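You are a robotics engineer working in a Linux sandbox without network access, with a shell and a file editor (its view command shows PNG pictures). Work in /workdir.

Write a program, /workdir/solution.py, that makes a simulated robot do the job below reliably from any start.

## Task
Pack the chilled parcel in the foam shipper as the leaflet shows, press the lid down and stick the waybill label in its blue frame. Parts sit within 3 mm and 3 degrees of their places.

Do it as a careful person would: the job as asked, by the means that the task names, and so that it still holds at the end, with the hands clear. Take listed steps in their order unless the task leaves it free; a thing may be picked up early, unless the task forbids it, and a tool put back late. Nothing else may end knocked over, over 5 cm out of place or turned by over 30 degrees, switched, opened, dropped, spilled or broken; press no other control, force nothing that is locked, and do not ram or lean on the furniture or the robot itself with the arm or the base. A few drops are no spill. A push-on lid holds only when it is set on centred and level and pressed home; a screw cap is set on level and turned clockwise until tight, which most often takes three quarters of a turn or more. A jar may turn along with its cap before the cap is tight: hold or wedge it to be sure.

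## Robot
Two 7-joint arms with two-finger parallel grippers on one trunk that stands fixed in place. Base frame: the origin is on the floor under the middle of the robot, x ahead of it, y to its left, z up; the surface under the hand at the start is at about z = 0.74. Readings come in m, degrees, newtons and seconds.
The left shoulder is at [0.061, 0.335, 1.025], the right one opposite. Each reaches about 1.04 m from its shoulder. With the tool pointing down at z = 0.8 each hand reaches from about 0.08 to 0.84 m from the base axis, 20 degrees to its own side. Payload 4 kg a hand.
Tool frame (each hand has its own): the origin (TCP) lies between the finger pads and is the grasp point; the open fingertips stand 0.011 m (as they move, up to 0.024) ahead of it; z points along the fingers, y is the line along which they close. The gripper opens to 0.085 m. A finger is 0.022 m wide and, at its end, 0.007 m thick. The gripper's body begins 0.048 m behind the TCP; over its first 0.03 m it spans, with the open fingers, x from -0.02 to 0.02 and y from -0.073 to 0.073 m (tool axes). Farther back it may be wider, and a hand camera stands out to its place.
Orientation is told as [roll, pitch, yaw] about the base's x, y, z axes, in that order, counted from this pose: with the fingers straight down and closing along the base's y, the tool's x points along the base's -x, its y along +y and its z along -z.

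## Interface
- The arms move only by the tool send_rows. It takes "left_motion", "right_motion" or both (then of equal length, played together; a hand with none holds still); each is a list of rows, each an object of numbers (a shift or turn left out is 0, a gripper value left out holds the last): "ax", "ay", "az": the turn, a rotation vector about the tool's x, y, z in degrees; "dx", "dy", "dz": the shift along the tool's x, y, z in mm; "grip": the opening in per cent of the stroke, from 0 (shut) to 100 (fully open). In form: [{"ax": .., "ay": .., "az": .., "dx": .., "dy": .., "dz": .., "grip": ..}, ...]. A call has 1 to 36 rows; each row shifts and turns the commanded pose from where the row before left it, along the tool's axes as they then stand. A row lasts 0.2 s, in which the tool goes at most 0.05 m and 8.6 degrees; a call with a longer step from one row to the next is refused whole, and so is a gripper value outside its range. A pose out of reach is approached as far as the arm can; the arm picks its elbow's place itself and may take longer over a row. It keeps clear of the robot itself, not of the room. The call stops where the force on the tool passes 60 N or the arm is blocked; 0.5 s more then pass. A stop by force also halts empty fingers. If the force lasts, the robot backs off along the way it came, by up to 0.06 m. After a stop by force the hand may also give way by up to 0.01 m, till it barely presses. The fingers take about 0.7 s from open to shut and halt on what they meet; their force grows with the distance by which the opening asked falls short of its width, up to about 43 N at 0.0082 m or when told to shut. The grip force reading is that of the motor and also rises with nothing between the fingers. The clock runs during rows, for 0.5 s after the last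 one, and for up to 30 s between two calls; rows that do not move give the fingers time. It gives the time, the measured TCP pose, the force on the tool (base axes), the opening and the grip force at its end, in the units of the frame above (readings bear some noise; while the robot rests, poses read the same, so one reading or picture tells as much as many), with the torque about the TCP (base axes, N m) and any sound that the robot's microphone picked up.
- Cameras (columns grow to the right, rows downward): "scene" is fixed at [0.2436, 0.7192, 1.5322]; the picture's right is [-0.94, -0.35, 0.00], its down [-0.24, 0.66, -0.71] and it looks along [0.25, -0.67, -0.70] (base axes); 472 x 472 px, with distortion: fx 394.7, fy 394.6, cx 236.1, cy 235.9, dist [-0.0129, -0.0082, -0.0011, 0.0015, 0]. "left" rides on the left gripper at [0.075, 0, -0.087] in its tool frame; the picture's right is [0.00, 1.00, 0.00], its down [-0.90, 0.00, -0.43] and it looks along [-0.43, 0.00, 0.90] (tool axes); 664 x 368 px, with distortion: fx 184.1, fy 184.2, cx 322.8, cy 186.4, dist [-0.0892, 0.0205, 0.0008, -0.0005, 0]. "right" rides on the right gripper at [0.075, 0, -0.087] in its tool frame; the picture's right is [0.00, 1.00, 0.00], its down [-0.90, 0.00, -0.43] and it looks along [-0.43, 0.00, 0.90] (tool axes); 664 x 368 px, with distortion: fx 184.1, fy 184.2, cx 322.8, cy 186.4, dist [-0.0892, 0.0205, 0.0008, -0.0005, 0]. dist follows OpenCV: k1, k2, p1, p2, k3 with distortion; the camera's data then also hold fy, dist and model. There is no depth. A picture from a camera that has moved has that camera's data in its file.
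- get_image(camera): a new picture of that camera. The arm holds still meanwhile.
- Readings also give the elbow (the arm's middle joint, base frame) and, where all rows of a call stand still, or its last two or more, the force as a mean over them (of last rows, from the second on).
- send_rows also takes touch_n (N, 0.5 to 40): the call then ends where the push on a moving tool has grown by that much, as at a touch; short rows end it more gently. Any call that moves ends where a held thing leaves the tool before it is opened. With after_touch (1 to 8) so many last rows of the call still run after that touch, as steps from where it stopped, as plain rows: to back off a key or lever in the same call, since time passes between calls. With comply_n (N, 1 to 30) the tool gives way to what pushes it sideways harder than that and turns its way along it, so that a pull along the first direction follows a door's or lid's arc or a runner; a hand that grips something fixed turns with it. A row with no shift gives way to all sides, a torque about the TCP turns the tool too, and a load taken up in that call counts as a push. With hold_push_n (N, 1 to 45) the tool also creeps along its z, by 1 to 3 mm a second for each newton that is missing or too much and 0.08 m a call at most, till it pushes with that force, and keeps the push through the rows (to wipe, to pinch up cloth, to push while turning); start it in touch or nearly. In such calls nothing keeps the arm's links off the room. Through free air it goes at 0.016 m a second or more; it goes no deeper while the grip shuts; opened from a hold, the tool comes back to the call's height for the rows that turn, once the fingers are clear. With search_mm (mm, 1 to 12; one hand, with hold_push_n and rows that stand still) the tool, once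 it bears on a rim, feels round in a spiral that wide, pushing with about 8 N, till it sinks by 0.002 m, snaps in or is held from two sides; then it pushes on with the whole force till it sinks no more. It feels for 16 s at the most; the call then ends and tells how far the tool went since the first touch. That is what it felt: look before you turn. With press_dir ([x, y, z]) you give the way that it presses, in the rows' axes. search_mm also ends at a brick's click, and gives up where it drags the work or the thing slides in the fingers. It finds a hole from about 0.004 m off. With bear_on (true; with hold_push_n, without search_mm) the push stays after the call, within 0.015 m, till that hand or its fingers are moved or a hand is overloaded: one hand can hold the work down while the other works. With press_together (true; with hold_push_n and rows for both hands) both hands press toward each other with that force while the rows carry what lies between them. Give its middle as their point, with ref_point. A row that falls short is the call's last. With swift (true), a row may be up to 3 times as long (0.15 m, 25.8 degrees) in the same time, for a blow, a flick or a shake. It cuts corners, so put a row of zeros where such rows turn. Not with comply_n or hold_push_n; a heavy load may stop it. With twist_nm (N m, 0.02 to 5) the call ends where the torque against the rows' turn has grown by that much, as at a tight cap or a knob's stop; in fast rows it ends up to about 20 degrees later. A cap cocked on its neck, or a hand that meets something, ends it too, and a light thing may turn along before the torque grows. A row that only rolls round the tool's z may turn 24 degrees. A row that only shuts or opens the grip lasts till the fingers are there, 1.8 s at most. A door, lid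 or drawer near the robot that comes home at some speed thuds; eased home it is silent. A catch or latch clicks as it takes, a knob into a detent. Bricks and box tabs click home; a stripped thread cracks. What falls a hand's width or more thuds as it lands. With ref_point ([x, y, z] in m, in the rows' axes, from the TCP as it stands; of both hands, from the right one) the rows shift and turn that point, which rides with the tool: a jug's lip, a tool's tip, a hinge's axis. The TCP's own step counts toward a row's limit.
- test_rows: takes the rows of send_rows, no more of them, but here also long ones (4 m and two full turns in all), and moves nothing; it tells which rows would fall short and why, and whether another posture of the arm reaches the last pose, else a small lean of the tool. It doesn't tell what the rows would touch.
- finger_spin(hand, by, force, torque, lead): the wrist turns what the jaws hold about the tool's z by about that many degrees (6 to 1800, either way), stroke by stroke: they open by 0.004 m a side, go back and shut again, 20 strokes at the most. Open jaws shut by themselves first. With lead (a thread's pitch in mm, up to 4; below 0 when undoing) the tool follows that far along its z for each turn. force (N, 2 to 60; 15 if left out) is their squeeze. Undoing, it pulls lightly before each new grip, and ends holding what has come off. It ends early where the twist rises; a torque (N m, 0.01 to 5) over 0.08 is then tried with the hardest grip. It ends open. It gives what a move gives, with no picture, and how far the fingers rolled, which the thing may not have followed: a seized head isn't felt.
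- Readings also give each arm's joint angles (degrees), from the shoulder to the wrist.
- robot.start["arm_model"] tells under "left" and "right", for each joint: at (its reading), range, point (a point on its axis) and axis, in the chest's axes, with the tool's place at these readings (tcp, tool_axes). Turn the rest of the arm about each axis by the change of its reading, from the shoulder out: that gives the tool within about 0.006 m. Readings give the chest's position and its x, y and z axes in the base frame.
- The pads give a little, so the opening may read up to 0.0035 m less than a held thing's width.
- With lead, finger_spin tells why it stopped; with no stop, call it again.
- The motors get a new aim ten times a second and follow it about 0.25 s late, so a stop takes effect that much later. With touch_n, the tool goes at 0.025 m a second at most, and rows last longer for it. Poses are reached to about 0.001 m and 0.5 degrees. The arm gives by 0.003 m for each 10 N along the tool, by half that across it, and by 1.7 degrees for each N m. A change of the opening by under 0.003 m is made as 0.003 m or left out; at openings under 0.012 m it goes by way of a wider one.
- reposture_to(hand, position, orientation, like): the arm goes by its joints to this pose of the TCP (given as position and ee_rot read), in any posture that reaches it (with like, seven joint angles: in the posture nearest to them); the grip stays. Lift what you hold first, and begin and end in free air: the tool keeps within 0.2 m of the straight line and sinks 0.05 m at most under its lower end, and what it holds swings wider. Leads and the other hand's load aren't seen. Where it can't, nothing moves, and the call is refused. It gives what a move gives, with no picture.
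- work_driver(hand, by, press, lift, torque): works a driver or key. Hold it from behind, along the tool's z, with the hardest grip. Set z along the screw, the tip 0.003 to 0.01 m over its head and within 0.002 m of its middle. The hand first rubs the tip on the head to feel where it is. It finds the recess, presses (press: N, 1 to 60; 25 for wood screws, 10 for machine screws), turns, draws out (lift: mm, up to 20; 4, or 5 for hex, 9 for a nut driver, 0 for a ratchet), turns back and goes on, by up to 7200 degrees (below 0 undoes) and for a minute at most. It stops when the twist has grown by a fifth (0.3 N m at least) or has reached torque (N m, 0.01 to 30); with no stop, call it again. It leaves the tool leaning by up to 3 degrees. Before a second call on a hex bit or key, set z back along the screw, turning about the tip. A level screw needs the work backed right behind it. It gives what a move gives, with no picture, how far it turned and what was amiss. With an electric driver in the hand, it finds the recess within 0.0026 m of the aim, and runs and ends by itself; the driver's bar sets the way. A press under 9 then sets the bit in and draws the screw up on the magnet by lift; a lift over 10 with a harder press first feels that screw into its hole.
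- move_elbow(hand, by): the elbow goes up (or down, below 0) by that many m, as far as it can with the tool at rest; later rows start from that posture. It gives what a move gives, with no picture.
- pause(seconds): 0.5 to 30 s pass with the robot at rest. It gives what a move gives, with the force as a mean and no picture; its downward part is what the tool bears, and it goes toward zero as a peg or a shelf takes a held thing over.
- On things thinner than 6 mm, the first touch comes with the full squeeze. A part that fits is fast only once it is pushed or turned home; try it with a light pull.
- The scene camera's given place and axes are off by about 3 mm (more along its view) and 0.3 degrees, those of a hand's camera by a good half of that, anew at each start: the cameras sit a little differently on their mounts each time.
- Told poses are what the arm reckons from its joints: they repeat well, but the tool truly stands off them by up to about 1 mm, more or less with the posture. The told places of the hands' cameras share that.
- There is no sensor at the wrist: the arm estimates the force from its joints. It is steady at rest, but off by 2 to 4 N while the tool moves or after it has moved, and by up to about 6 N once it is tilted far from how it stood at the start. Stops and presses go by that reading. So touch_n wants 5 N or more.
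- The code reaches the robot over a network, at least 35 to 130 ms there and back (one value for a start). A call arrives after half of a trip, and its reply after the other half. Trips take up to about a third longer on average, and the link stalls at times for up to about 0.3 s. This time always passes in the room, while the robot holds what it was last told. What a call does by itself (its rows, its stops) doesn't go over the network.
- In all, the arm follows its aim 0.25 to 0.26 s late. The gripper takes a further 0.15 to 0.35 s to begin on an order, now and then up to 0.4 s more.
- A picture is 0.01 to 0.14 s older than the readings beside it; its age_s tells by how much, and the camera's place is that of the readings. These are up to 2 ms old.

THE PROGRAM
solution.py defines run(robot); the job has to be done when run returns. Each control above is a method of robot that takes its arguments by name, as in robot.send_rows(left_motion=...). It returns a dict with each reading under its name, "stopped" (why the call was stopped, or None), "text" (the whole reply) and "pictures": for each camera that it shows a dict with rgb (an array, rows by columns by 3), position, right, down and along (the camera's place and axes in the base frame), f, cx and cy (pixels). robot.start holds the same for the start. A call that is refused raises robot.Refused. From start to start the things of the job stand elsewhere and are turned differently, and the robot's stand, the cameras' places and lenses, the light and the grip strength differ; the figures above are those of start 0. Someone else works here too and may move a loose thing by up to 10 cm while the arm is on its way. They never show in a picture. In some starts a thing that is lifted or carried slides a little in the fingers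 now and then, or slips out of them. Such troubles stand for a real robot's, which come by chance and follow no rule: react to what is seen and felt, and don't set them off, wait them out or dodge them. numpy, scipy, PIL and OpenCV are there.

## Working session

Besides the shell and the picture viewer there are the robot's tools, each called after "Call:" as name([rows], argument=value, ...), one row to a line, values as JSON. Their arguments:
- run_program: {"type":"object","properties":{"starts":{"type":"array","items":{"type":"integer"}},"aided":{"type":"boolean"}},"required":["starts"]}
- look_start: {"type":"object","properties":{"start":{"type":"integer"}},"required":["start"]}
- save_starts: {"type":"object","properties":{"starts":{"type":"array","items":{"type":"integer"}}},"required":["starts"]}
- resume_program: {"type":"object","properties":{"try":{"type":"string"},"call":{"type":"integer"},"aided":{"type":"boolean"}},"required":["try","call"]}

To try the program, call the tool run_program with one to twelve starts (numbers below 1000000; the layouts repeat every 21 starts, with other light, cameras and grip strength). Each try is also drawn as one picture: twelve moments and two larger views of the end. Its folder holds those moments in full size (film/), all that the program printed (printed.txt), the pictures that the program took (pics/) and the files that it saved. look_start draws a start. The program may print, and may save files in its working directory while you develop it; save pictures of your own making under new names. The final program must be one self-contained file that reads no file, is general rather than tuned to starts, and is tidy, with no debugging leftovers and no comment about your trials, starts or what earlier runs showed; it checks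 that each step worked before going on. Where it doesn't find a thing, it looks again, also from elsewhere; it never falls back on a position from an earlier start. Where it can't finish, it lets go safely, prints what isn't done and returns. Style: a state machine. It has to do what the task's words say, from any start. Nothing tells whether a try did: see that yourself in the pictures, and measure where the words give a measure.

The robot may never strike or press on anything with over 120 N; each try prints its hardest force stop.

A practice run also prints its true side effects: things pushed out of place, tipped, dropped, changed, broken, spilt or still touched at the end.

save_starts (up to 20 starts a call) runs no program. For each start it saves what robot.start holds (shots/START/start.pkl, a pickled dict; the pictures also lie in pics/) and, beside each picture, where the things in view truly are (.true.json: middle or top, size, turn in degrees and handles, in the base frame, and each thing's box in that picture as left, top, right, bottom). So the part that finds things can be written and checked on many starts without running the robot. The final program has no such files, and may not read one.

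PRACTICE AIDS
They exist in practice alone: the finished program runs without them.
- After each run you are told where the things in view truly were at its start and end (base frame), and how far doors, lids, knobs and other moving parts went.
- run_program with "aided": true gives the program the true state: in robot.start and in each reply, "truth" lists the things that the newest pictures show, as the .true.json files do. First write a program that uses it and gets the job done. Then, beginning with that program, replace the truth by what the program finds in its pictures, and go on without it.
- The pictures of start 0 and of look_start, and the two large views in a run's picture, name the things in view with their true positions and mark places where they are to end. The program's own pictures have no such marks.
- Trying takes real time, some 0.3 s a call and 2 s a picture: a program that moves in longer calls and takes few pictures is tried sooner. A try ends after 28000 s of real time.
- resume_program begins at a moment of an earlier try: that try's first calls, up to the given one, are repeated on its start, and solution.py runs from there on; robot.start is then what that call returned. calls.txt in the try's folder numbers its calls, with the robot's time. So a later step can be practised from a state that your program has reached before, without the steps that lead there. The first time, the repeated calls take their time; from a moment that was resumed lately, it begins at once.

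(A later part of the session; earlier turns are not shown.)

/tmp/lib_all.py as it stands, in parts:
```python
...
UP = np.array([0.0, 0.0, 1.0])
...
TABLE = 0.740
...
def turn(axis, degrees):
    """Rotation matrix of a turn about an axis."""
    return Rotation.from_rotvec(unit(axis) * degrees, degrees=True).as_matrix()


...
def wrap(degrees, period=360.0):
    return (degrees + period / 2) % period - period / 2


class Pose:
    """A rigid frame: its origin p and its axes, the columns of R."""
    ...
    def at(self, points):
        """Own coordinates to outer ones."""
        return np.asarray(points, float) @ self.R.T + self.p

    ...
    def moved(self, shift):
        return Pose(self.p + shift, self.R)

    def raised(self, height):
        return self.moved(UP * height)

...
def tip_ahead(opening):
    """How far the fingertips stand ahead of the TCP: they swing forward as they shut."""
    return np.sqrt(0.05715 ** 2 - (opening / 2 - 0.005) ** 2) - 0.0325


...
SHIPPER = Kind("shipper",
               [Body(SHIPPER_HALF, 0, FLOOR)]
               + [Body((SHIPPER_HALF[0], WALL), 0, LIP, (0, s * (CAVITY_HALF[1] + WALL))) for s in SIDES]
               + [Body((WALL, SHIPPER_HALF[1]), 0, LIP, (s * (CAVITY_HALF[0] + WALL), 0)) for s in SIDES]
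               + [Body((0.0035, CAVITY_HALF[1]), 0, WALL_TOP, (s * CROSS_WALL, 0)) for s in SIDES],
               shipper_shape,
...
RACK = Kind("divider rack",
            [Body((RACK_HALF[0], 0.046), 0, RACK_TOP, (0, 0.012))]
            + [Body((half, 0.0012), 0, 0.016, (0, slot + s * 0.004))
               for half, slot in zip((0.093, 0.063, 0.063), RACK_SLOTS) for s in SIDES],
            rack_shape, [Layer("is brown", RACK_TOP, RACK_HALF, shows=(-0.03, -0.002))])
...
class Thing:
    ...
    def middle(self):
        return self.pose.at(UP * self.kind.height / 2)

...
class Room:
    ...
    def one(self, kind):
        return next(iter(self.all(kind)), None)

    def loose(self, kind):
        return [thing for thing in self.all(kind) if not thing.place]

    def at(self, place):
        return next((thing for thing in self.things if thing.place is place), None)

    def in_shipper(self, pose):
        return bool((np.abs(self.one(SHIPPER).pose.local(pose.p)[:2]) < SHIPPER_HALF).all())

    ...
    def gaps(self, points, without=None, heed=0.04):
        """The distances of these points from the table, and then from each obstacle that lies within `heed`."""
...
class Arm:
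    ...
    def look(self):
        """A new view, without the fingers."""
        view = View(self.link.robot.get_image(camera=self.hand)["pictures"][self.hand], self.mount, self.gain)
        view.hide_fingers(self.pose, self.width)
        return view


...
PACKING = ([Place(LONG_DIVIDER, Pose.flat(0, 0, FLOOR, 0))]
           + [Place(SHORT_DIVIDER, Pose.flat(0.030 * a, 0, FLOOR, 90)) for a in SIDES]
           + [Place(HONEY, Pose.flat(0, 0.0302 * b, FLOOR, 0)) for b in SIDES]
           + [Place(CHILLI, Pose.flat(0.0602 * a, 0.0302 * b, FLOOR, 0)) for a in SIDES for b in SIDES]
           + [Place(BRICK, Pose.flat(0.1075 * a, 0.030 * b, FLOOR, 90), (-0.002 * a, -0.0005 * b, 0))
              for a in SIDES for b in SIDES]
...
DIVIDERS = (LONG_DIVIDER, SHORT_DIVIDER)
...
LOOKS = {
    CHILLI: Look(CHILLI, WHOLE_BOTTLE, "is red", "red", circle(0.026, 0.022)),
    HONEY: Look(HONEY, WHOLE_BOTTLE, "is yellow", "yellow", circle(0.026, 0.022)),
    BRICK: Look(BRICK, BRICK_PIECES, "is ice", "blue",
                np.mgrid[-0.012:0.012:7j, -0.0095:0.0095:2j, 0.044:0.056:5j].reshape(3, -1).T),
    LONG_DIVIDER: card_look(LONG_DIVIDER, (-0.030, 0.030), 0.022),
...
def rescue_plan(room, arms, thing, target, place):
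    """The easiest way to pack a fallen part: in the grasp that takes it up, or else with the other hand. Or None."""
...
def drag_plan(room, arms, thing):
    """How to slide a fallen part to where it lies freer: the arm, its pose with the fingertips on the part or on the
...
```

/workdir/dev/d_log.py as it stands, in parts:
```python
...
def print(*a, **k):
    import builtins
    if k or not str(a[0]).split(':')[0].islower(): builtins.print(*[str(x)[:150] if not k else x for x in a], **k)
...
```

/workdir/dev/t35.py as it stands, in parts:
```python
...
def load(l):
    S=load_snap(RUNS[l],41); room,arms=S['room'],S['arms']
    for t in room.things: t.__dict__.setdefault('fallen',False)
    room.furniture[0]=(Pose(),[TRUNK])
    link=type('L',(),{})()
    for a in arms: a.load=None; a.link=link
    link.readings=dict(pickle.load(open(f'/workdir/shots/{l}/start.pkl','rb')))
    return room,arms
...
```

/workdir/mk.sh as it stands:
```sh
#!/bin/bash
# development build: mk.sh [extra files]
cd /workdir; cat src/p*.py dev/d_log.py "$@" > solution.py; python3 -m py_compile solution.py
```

View /workdir/v/f86.png

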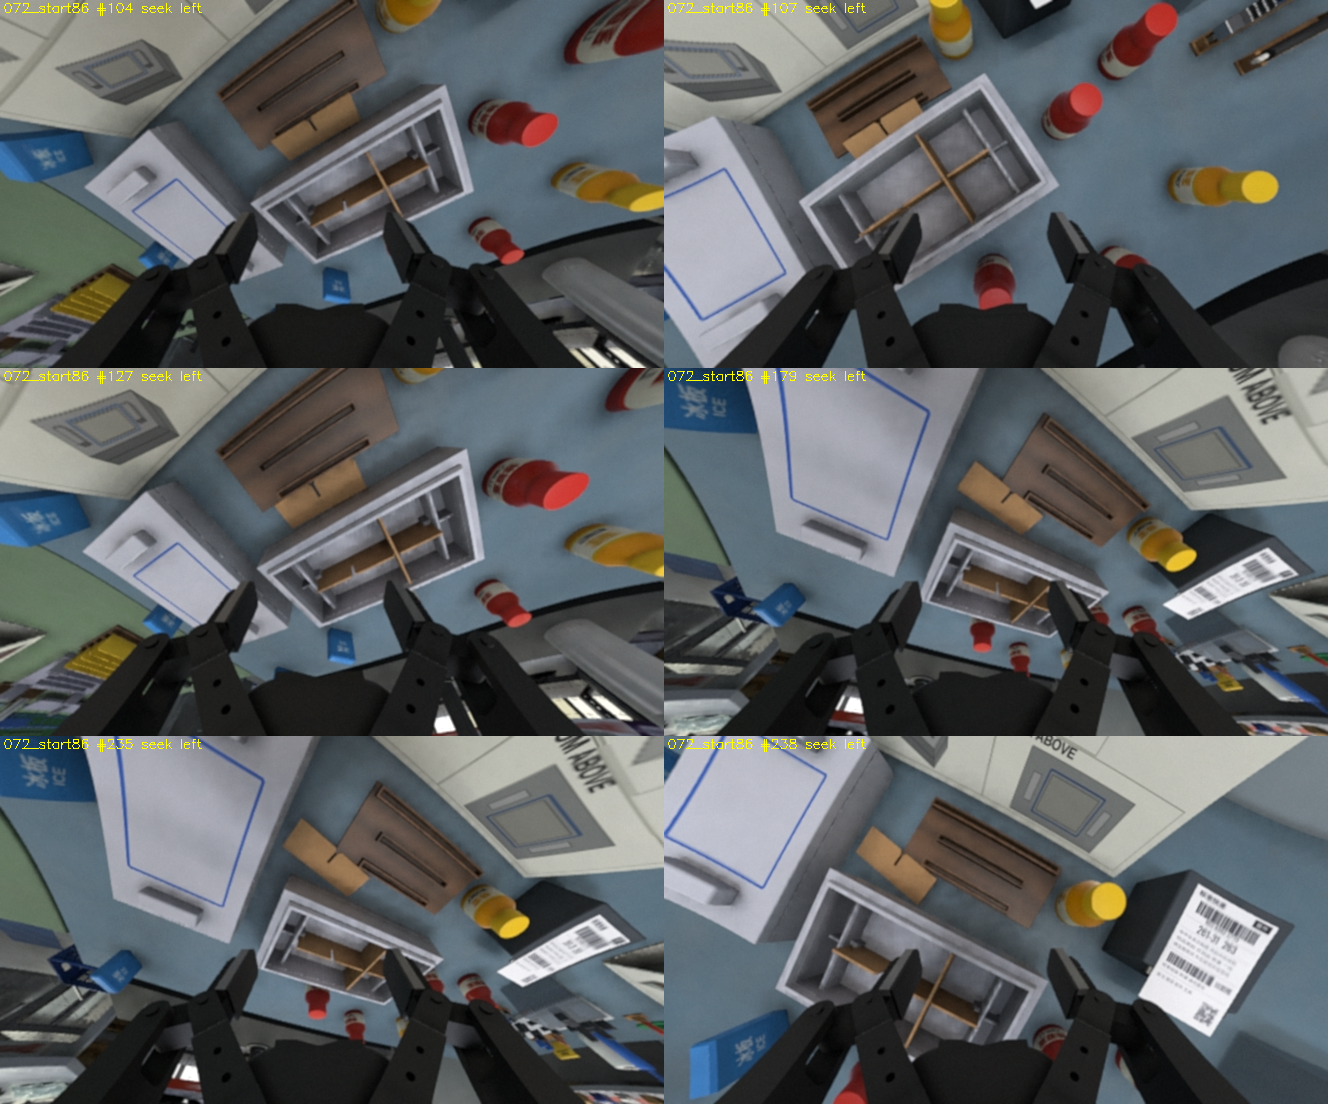

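```bash
cd /workdir/dev && ls -t | head -70 | tr '\n' ' '; echo; cat t35.py; echo ------; cat t29.py; grep -l "drag_plan" *.py
```

```text
d_log.py x36.py mkfd.sh t35.py t34.py t33.py t29.py t28.py x31.py t32.py t31.py fd.py x30.py t30.py ed.py t27.py x27.py off.py x26.py x25.py x24.py x23.py crop.py t20.py t26.py x22.py t25.py t24.py x20.py x21.py t23.py t17.py t22.py t21.py x19.py x18.py t19.py t18.py t16.py t15.py t14.py ev5.py t13.py ev4.py x17.py x16.py x15.py x14.py x13.py t12.py t11.py t10.py x12.py ev3.py ev2.py pull.py x11.py t9.py r1.py t8.py t7.py stat1.py x10.py x9.py x8.py x7.py xlib2.py x6.py x5.py x4.py 
# planner over all layouts, with a loose thing moved at random
from off import *
RUNS=['045_start%d'%n for n in range(42,54)]+['069_start%d'%n for n in range(54,62)]
def load(l):
    S=load_snap(RUNS[l],41); room,arms=S['room'],S['arms']
    for t in room.things: t.__dict__.setdefault('fallen',False)
    room.furniture[0]=(Pose(),[TRUNK])
    link=type('L',(),{})()
    for a in arms: a.load=None; a.link=link
    link.readings=dict(pickle.load(open(f'/workdir/shots/{l}/start.pkl','rb')))
    return room,arms
def disturb(room,rng,kinds):
    th=rng.choice([t for t in room.things if t.kind in kinds])
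    for _ in range(200):
        pose=Pose.flat(*(th.pose.p+rng.uniform(0.04,0.1)*heading(rng.uniform(0,360))),th.pose.yaw+rng.uniform(-20,20)*bool(th.kind.period))
        pts=np.vstack([np.linspace(a,b,6) for a,b in itertools.combinations(th.kind.corners[::max(1,len(th.kind.corners)//16)],2)])
        if room.gaps(pose.at(pts),th)[1:].min()>0.012 and pose.p[0]>0.3:
            th.pose=pose; break
    return th
def play(room,arms):
    o=[]; sh=room.one(SHIPPER); bad=[]
    for place in PACKING:
      for attempt in range(3):
        loose=sorted(room.loose(place.kind),key=lambda t:apart(t.pose,sh.pose)); target=sh.pose@place.pose
        if not loose: o.append('?'); break
        plan=next(filter(None,itertools.chain((best_plan(room,arms,t,GRASPS[t.kind],target,place) for t in loose),(staging_plan(room,arms,t,target) for t in loose))),None)
        if not plan:
            t=loose[0]; o.append(place.kind.name[0]+'XXX'); bad.append((t.kind.name,t.pose.p[:2].round(3).tolist(),round(t.pose.yaw))); t.pose=target; t.place=place; break
        g=plan.grasp; t=plan.thing
        o.append('%s%s%d%s%s'%(place.kind.name[0],plan.arm.hand[0].upper(),round(np.degrees(np.arcsin(g.tool.R[2,0]))),'x' if t.kind is BRICK and g.opening==0.031 else '','' if plan.place.packed else '>'))
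        arms.sort(key=lambda a:a is not plan.arm); t.pose=plan.target(room)
        if plan.place.packed: t.place=place; break
    arm,pads=easiest_press(room,arms,room.one(LID).pose.at([(x,0,LID_TOP) for x in (0,.06,-.06)]))
    o.append('P%d'%round(np.degrees(np.arcsin(pads[0].R[2,0]))) if arm else 'PXXX')
    lab=room.one(LABEL); arm=min(arms,key=lambda a:np.linalg.norm(a.kinematics.shoulder-lab.pose.p)); arm.aim=arm.within_reach(lab.pose@Pose((-0.09,0,0.06),hand_axes(0,30)))
    [a for a in arms if a is not arm][0].aim=[a for a in arms if a is not arm][0].rest
    lp=label_plan(room,arms)
    if not lp: o.append('LXXX')
    else:
        w=[a for a in arms if a is not lp.arm][0]; lp.arm.aim=lp.arm.within_reach(lp.pick().moved(-0.03*lab.pose.R[:,0]).raised(0.19))
        o.append('L%s%d/%d w%d'%(lp.arm.hand[0],lp.swing,lp.slope,len(lookouts(room,w,lp))))
    arm,pads=easiest_press(room,arms,room.one(LID).pose.at([(x,y,LID_TOP) for x in (0.026,0.052,0,-0.026,-0.052) for y in (0,.034,-.034)]))
    o.append('P%d'%round(np.degrees(np.arcsin(pads[0].R[2,0]))) if arm else 'PXXX')
    return o,bad
if __name__=='__main__':
    mode=sys.argv[1]; rng=np.random.default_rng(int(sys.argv[2]))
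    for l in (map(int,sys.argv[3].split(',')) if len(sys.argv)>3 else range(20)):
        room,arms=load(l); t0=time.time(); m=''
        if mode!='none':
            th=disturb(room,rng,{'ship':(SHIPPER,),'lid':(LID,),'brick':(BRICK,),'bottle':(HONEY,CHILLI)}[mode]); m='%s %d'%(th.pose.p[:2].round(3),th.pose.yaw)
        o,bad=play(room,arms)
        print(l,m,'%.0fs'%(time.time()-t0),' '.join(o),bad or '',flush=True)
------
from fd import *
from t5 import FakeRobot
import sys
C=load(); sel=sys.argv[1]
link=Link(FakeRobot(0)); arms=[Arm(link,h) for h in HANDS]
cache={}
if os.path.exists('/tmp/found.pkl'): cache=pickle.load(open('/tmp/found.pkl','rb'))
def desc(g): 
    return 'w%d z%s c%.0f'%(g.width*1000,np.round(g.tool.R[:,2],1).tolist(),g.cost)
for i,c in enumerate(C):
    if sel=='div' and 'div' not in c['kind'] or sel=='rest' and ('div' in c['kind'] or c['true']['tilt']<5) or sel not in('div','rest') and str(i) not in sel.split(','): continue
    if any(e['name'][-7:]==c['kind'][-7:] and np.linalg.norm(np.array(e['centre'])-c['spot'])<0.25 for e in c['earlier']): continue
    room=room_of(c); K=c['K']; t=c['true']
    for th in room.things: th.fallen=False
    if i not in cache:
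        pose=LOOKS[K].find(c['views'],room,around(Pose(c['spot']),0.35 if i==7 else 0.18)); cache[i]=pose and (pose.p,pose.R); pickle.dump(cache,open('/tmp/found.pkl','wb'))
    if not cache[i]: print(i,'none'); continue
    pose=Pose(*cache[i]); thing=Thing(K,pose); thing.fallen=True; room.things.append(thing)
    k=[j for j,p in enumerate(PACKING) if p.kind is K][0]; sh=room.one(SHIPPER).pose
    for p in PACKING[:k]:
        loose=[x for x in room.loose(p.kind)]
        th=loose[0] if loose else Thing(p.kind,Pose())
        if not loose: room.things.append(th)
        th.pose,th.place=sh@p.pose,p
    t0=time.time(); plan=rescue_plan(room,arms,thing,sh@PACKING[k].pose,PACKING[k])
    print(i,c['kind'][:5],'tilt %.0f'%pose.tilt,'z %.0f'%(1000*(thing.middle()[2]-TABLE)),np.round(thing.middle()[:2],2),'%.1fs'%(time.time()-t0),plan and (plan.arm.hand,desc(plan.grasp),'tilt %.0f'%(180-plan.pick().tilt),round(plan.cost),plan.sequel and (desc(plan.sequel.grasp),round(plan.sequel.cost))),flush=True)
    if not plan:
        t0=time.time(); d=drag_plan(room,arms,thing); print('    drag %.1fs'%(time.time()-t0),d and (d[0].hand,(d[1].at(tip_ahead(0)*UP)-thing.middle()).round(3),round(180-d[1].tilt),d[2].round(3)))
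t29.py
```

```bash
cd /workdir/dev && cat > t36.py <<'E'
# a divider that lies flat on its way from the rack to the shipper: can it be taken up (after ideal drags)?
from t35 import *
def flat(kind,x,y,yaw,face,z=TABLE):
    R=turn(UP,yaw)@turn((1,0,0),90*face)
    return Pose(np.array([x,y,z+0.0015])-R@(UP*0.022),R)
def case(l,rng):
    room,arms=load(l); sh=room.one(SHIPPER).pose; rack=room.one(RACK).pose
    k=rng.integers(3); 
    for p in PACKING[:k]:
        th=room.loose(p.kind)[0]; th.pose,th.place=sh@p.pose,p
    place=PACKING[k]; th=room.loose(place.kind)[-1]; look=LOOKS[th.kind]; a=th.pose
    for _ in range(400):
        t=rng.uniform(0.05,0.9); p=a.p*(1-t)+sh.p*t+rng.normal(size=3)*0.015
        yaw=a.yaw+wrap((sh@place.pose).yaw-a.yaw,180)*t*rng.random()+rng.normal()*10
        pose=flat(th.kind,p[0],p[1],yaw,rng.choice([-1,1]))
        pts=pose.at(look.points+look.middle)
        if room.in_shipper(Pose(p)): continue
        if room.gaps(pts+0.005*UP,th)[1:].min()>0.0005:
            if room.gaps(pts,th)[1:].min()<0: pose=pose.raised(0.003)
            th.pose,th.fallen=pose,True
            return room,arms,th,place
    return None
def solve_case(room,arms,th,place,n=4):
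    o=[]; sh=room.one(SHIPPER)
    for i in range(n+1):
        plan=rescue_plan(room,arms,th,sh.pose@place.pose,place)
        if plan: return True,o
        d=i<n and drag_plan(room,arms,th)
        if not d: return False,o+['none']
        arm,pad,shift=d; tip=pad.at(tip_ahead(0)*UP)
        o.append('%s%s'%('push' if np.hypot(*(tip-th.middle())[:2])>th.kind.size else 'drag',(shift[:2]*1000).round().tolist()))
        th.pose=th.pose.moved(shift)
if __name__=='__main__':
    for l in (map(int,sys.argv[2].split(',')) if len(sys.argv)>2 else range(20)):
        rng=np.random.default_rng(int(sys.argv[1])*100+l); c=case(l,rng); t0=time.time()
        if not c: print(l,'no flat place'); continue
        room,arms,th,place=c; m=th.middle()[:2].round(3); sh=room.one(SHIPPER).pose
        print(l,th.kind.name[:5],m,round(th.pose.yaw),'ship',sh.p[:2].round(2),round(sh.yaw),solve_case(*c),'%.0fs'%(time.time()-t0),flush=True)
E
(timeout 560 python3 t36.py 1 > /tmp/a1.txt 2>&1 &  timeout 560 python3 t36.py 2 > /tmp/a2.txt 2>&1; wait); cat /tmp/a1.txt /tmp/a2.txt
```

```text
0 no flat place
1 long  [0.643 0.003] 99 ship [ 0.44 -0.02] -1 (True, []) 5s
2 no flat place
3 short [0.653 0.045] 90 ship [0.48 0.08] 4 (False, ['drag[0.0, 80.0]', 'drag[-3.0, -10.0]', 'drag[3.0, 10.0]', 'drag[-3.0, -10.0]', 'none']) 21s
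4 no flat place
5 long  [ 0.655 -0.031] 90 ship [ 0.54 -0.03] 85 (True, ['drag[-10.0, -39.0]', 'drag[-0.0, -100.0]']) 15s
6 no flat place
7 long  [ 0.64  -0.098] 91 ship [ 0.54 -0.13] 91 (True, ['drag[4.0, -160.0]']) 10s
8 long  [ 0.576 -0.191] 68 ship [ 0.4  -0.18] 24 (True, []) 5s
9 short [ 0.569 -0.   ] 82 ship [ 0.4 -0. ] 4 (True, ['drag[30.0, 4.0]']) 11s
10 no flat place
11 no flat place
12 no flat place
13 no flat place
14 long  [ 0.685 -0.095] 86 ship [ 0.51 -0.1 ] 89 (True, []) 5s
15 no flat place
16 no flat place
17 no flat place
18 short [ 0.651 -0.06 ] 91 ship [ 0.48 -0.04] 9 (True, ['drag[2.0, -140.0]']) 10s
19 no flat place
0 no flat place
1 long  [0.623 0.005] 110 ship [ 0.44 -0.02] -1 (True, []) 6s
2 no flat place
3 long  [0.652 0.077] 87 ship [0.48 0.08] 4 (False, ['drag[1.0, 20.0]', 'drag[-5.0, -8.0]', 'drag[5.0, 8.0]', 'drag[-5.0, -8.0]', 'none']) 19s
4 no flat place
5 short [ 0.651 -0.028] 87 ship [ 0.54 -0.03] 85 (True, ['drag[-4.0, -80.0]', 'drag[-5.0, -90.0]']) 24s
6 no flat place
7 long  [ 0.648 -0.141] 86 ship [ 0.54 -0.13] 91 (True, ['drag[-10.0, -130.0]']) 10s
8 short [ 0.585 -0.195] 74 ship [ 0.4  -0.18] 24 (True, []) 7s
9 short [ 0.646 -0.045] 81 ship [ 0.4 -0. ] 4 (True, []) 5s
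10 no flat place
11 no flat place
12 no flat place
13 no flat place
14 long  [ 0.674 -0.075] 89 ship [ 0.51 -0.1 ] 89 (True, []) 5s
15 no flat place
16 no flat place
17 no flat place
18 short [ 0.649 -0.069] 91 ship [ 0.48 -0.04] 9 (True, ['drag[3.0, -140.0]']) 14s
19 no flat place
```

```bash
cd /workdir/dev && for f in x31.py x30.py x27.py; do echo "--- $f"; cat $f; done; for d in ../runs/0[5-7]*; do n=$(grep -c "FOUND.*divider" $d/log.txt 2>/dev/null); if [ "$n" -gt 0 ] 2>/dev/null; then echo "$(basename $d) found $n drags $(grep -c '== drag' $d/log.txt) hand $(grep -c '== hand_over' $d/log.txt) forced $(grep -c 'FORCED' $d/log.txt) finish $(grep -c '== finish' $d/log.txt) $(tail -1 $d/printed.txt | cut -c1-50)"; fi; done
```

```text
--- x31.py
RESUME = (snap_path('061_start2', 50), 'seek')
def HOOK(job, spy):
    import re
    line = [l for l in open('/workdir/runs/061_start2/log.txt').read().split('#50 ')[1].split('\n') if l.startswith('DATA')][0]
    name, spot = re.match(r'DATA (.*) (\[.*\])', line).groups()
    kind = [k for k in KIND_LIST if k.name == name][0]
    job.sought = Thing(kind, Pose(eval(spot)).at_height(TABLE)); job.room.things.append(job.sought)
    PACKING[:] = [p for p in PACKING if p.kind is kind][:1]
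    mine = job.sought; Room.loose = lambda self, k: [t for t in self.all(k) if not t.place and (k is not kind or t is mine)]
    job.run(job.seek)
def STOP_AT(job, name): return name == 'choose' and job.room.at(PACKING[0]) or name == 'survey' or job.setbacks > 4 or job.drags > 3
--- x30.py
RESUME = (snap_path('045_start46', 220), 'seek')
N = []
def STOP_AT(job, name):
    if name == 'inspect': N.append(1)
    return name == 'choose' and N
--- x27.py
# data collection: drop one thing of each colour, and look round it
import random
ARMED = []
def DROP(job, spy, rows):
    if spy.state == 'carry' and ARMED and len(rows) > 5:
        ARMED.pop()
        return random.choice([2, 3, 3, 4, 4, random.randrange(3, len(rows))])
def HOOK(job, spy):
    random.seed(int(abs(job.link.readings['left_position'][1]) * 1e5 + abs(job.link.readings['right_position'][0]) * 1e7))
    st = job.survey
    while st.__name__ != 'choose': st = st()
    room = job.room
    first_divider = random.choice([0, 0, 1])
    for place in (PACKING[first_divider], PACKING[9], PACKING[3], PACKING[5], PACKING[1], PACKING[11]):
        try:
            loose = room.loose(place.kind); random.shuffle(loose)
            if place.kind is SHORT_DIVIDER: loose.sort(key=lambda t: t.pose.p[0])
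            target = room.one(SHIPPER).pose @ place.pose
            job.plan = next(filter(None, (best_plan(room, job.arms, t, GRASPS[t.kind], target, place) for t in loose)), None)
            if not job.plan: continue
            thing = job.plan.thing
            st = job.approach; ARMED[:] = [1]
            try:
                while st.__name__ in ('approach', 'take', 'carry'): st = st()
                continue
            except Setback:
                if ARMED: 
                    job.plan.arm.lift(0.05); continue
            arm = job.plan.arm; arm.load = None
            spot = arm.pose.p * [1, 1, 0] + (TABLE + 0.02) * UP
            room.things.remove(thing); job.plan = None
            dlog('DATA', thing.kind.name, spot.round(3).tolist()); snapshot(job, 'data', spy.n); spy.state = 'data ' + thing.kind.name
            job.look_round(spot); tr(spy, NAMES[thing.kind])
        except Setback as e:
            dlog('skipped', e)
066_start9 found 2 drags 1 hand 1 forced 0 finish 0 
067_start2 found 1 drags 1 hand 0 forced 0 finish 0 
068_start2 found 2 drags 1 hand 1 forced 0 finish 0 
072_start84 found 1 drags 0 hand 1 forced 0 finish 1 The parcel is packed, shut and labelled.
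072_start86 found 13 drags 8 hand 0 forced 0 finish 1 Not done: short divider not in place (1 of 2); hon
```

```bash
cd /workdir && cat > dev/x37.py <<'E'
# every divider is dropped once on its way
import random
DONE = []
def DROP(job, spy, rows):
    th = job.plan.thing
    if not DONE: random.seed(int(abs(job.link.readings['left_position'][1]) * 1e5 + abs(job.link.readings['right_position'][0]) * 1e7))
    if spy.state == 'carry' and th.kind in DIVIDERS and not th.fallen and len(rows) > 5 and job.plan.place not in DONE:
        DONE.append(job.plan.place); job.setbacks = job.drags = 0; job.surveys = 3
        return random.randrange(1, int(len(rows) * 0.7) + 1)
def STOP_AT(job, name): return name == 'choose' and job.room.at(PACKING[2]) or job.setbacks > 6 or job.drags > 4
E
./mk.sh dev/x37.py
```

```text
(no output)
```

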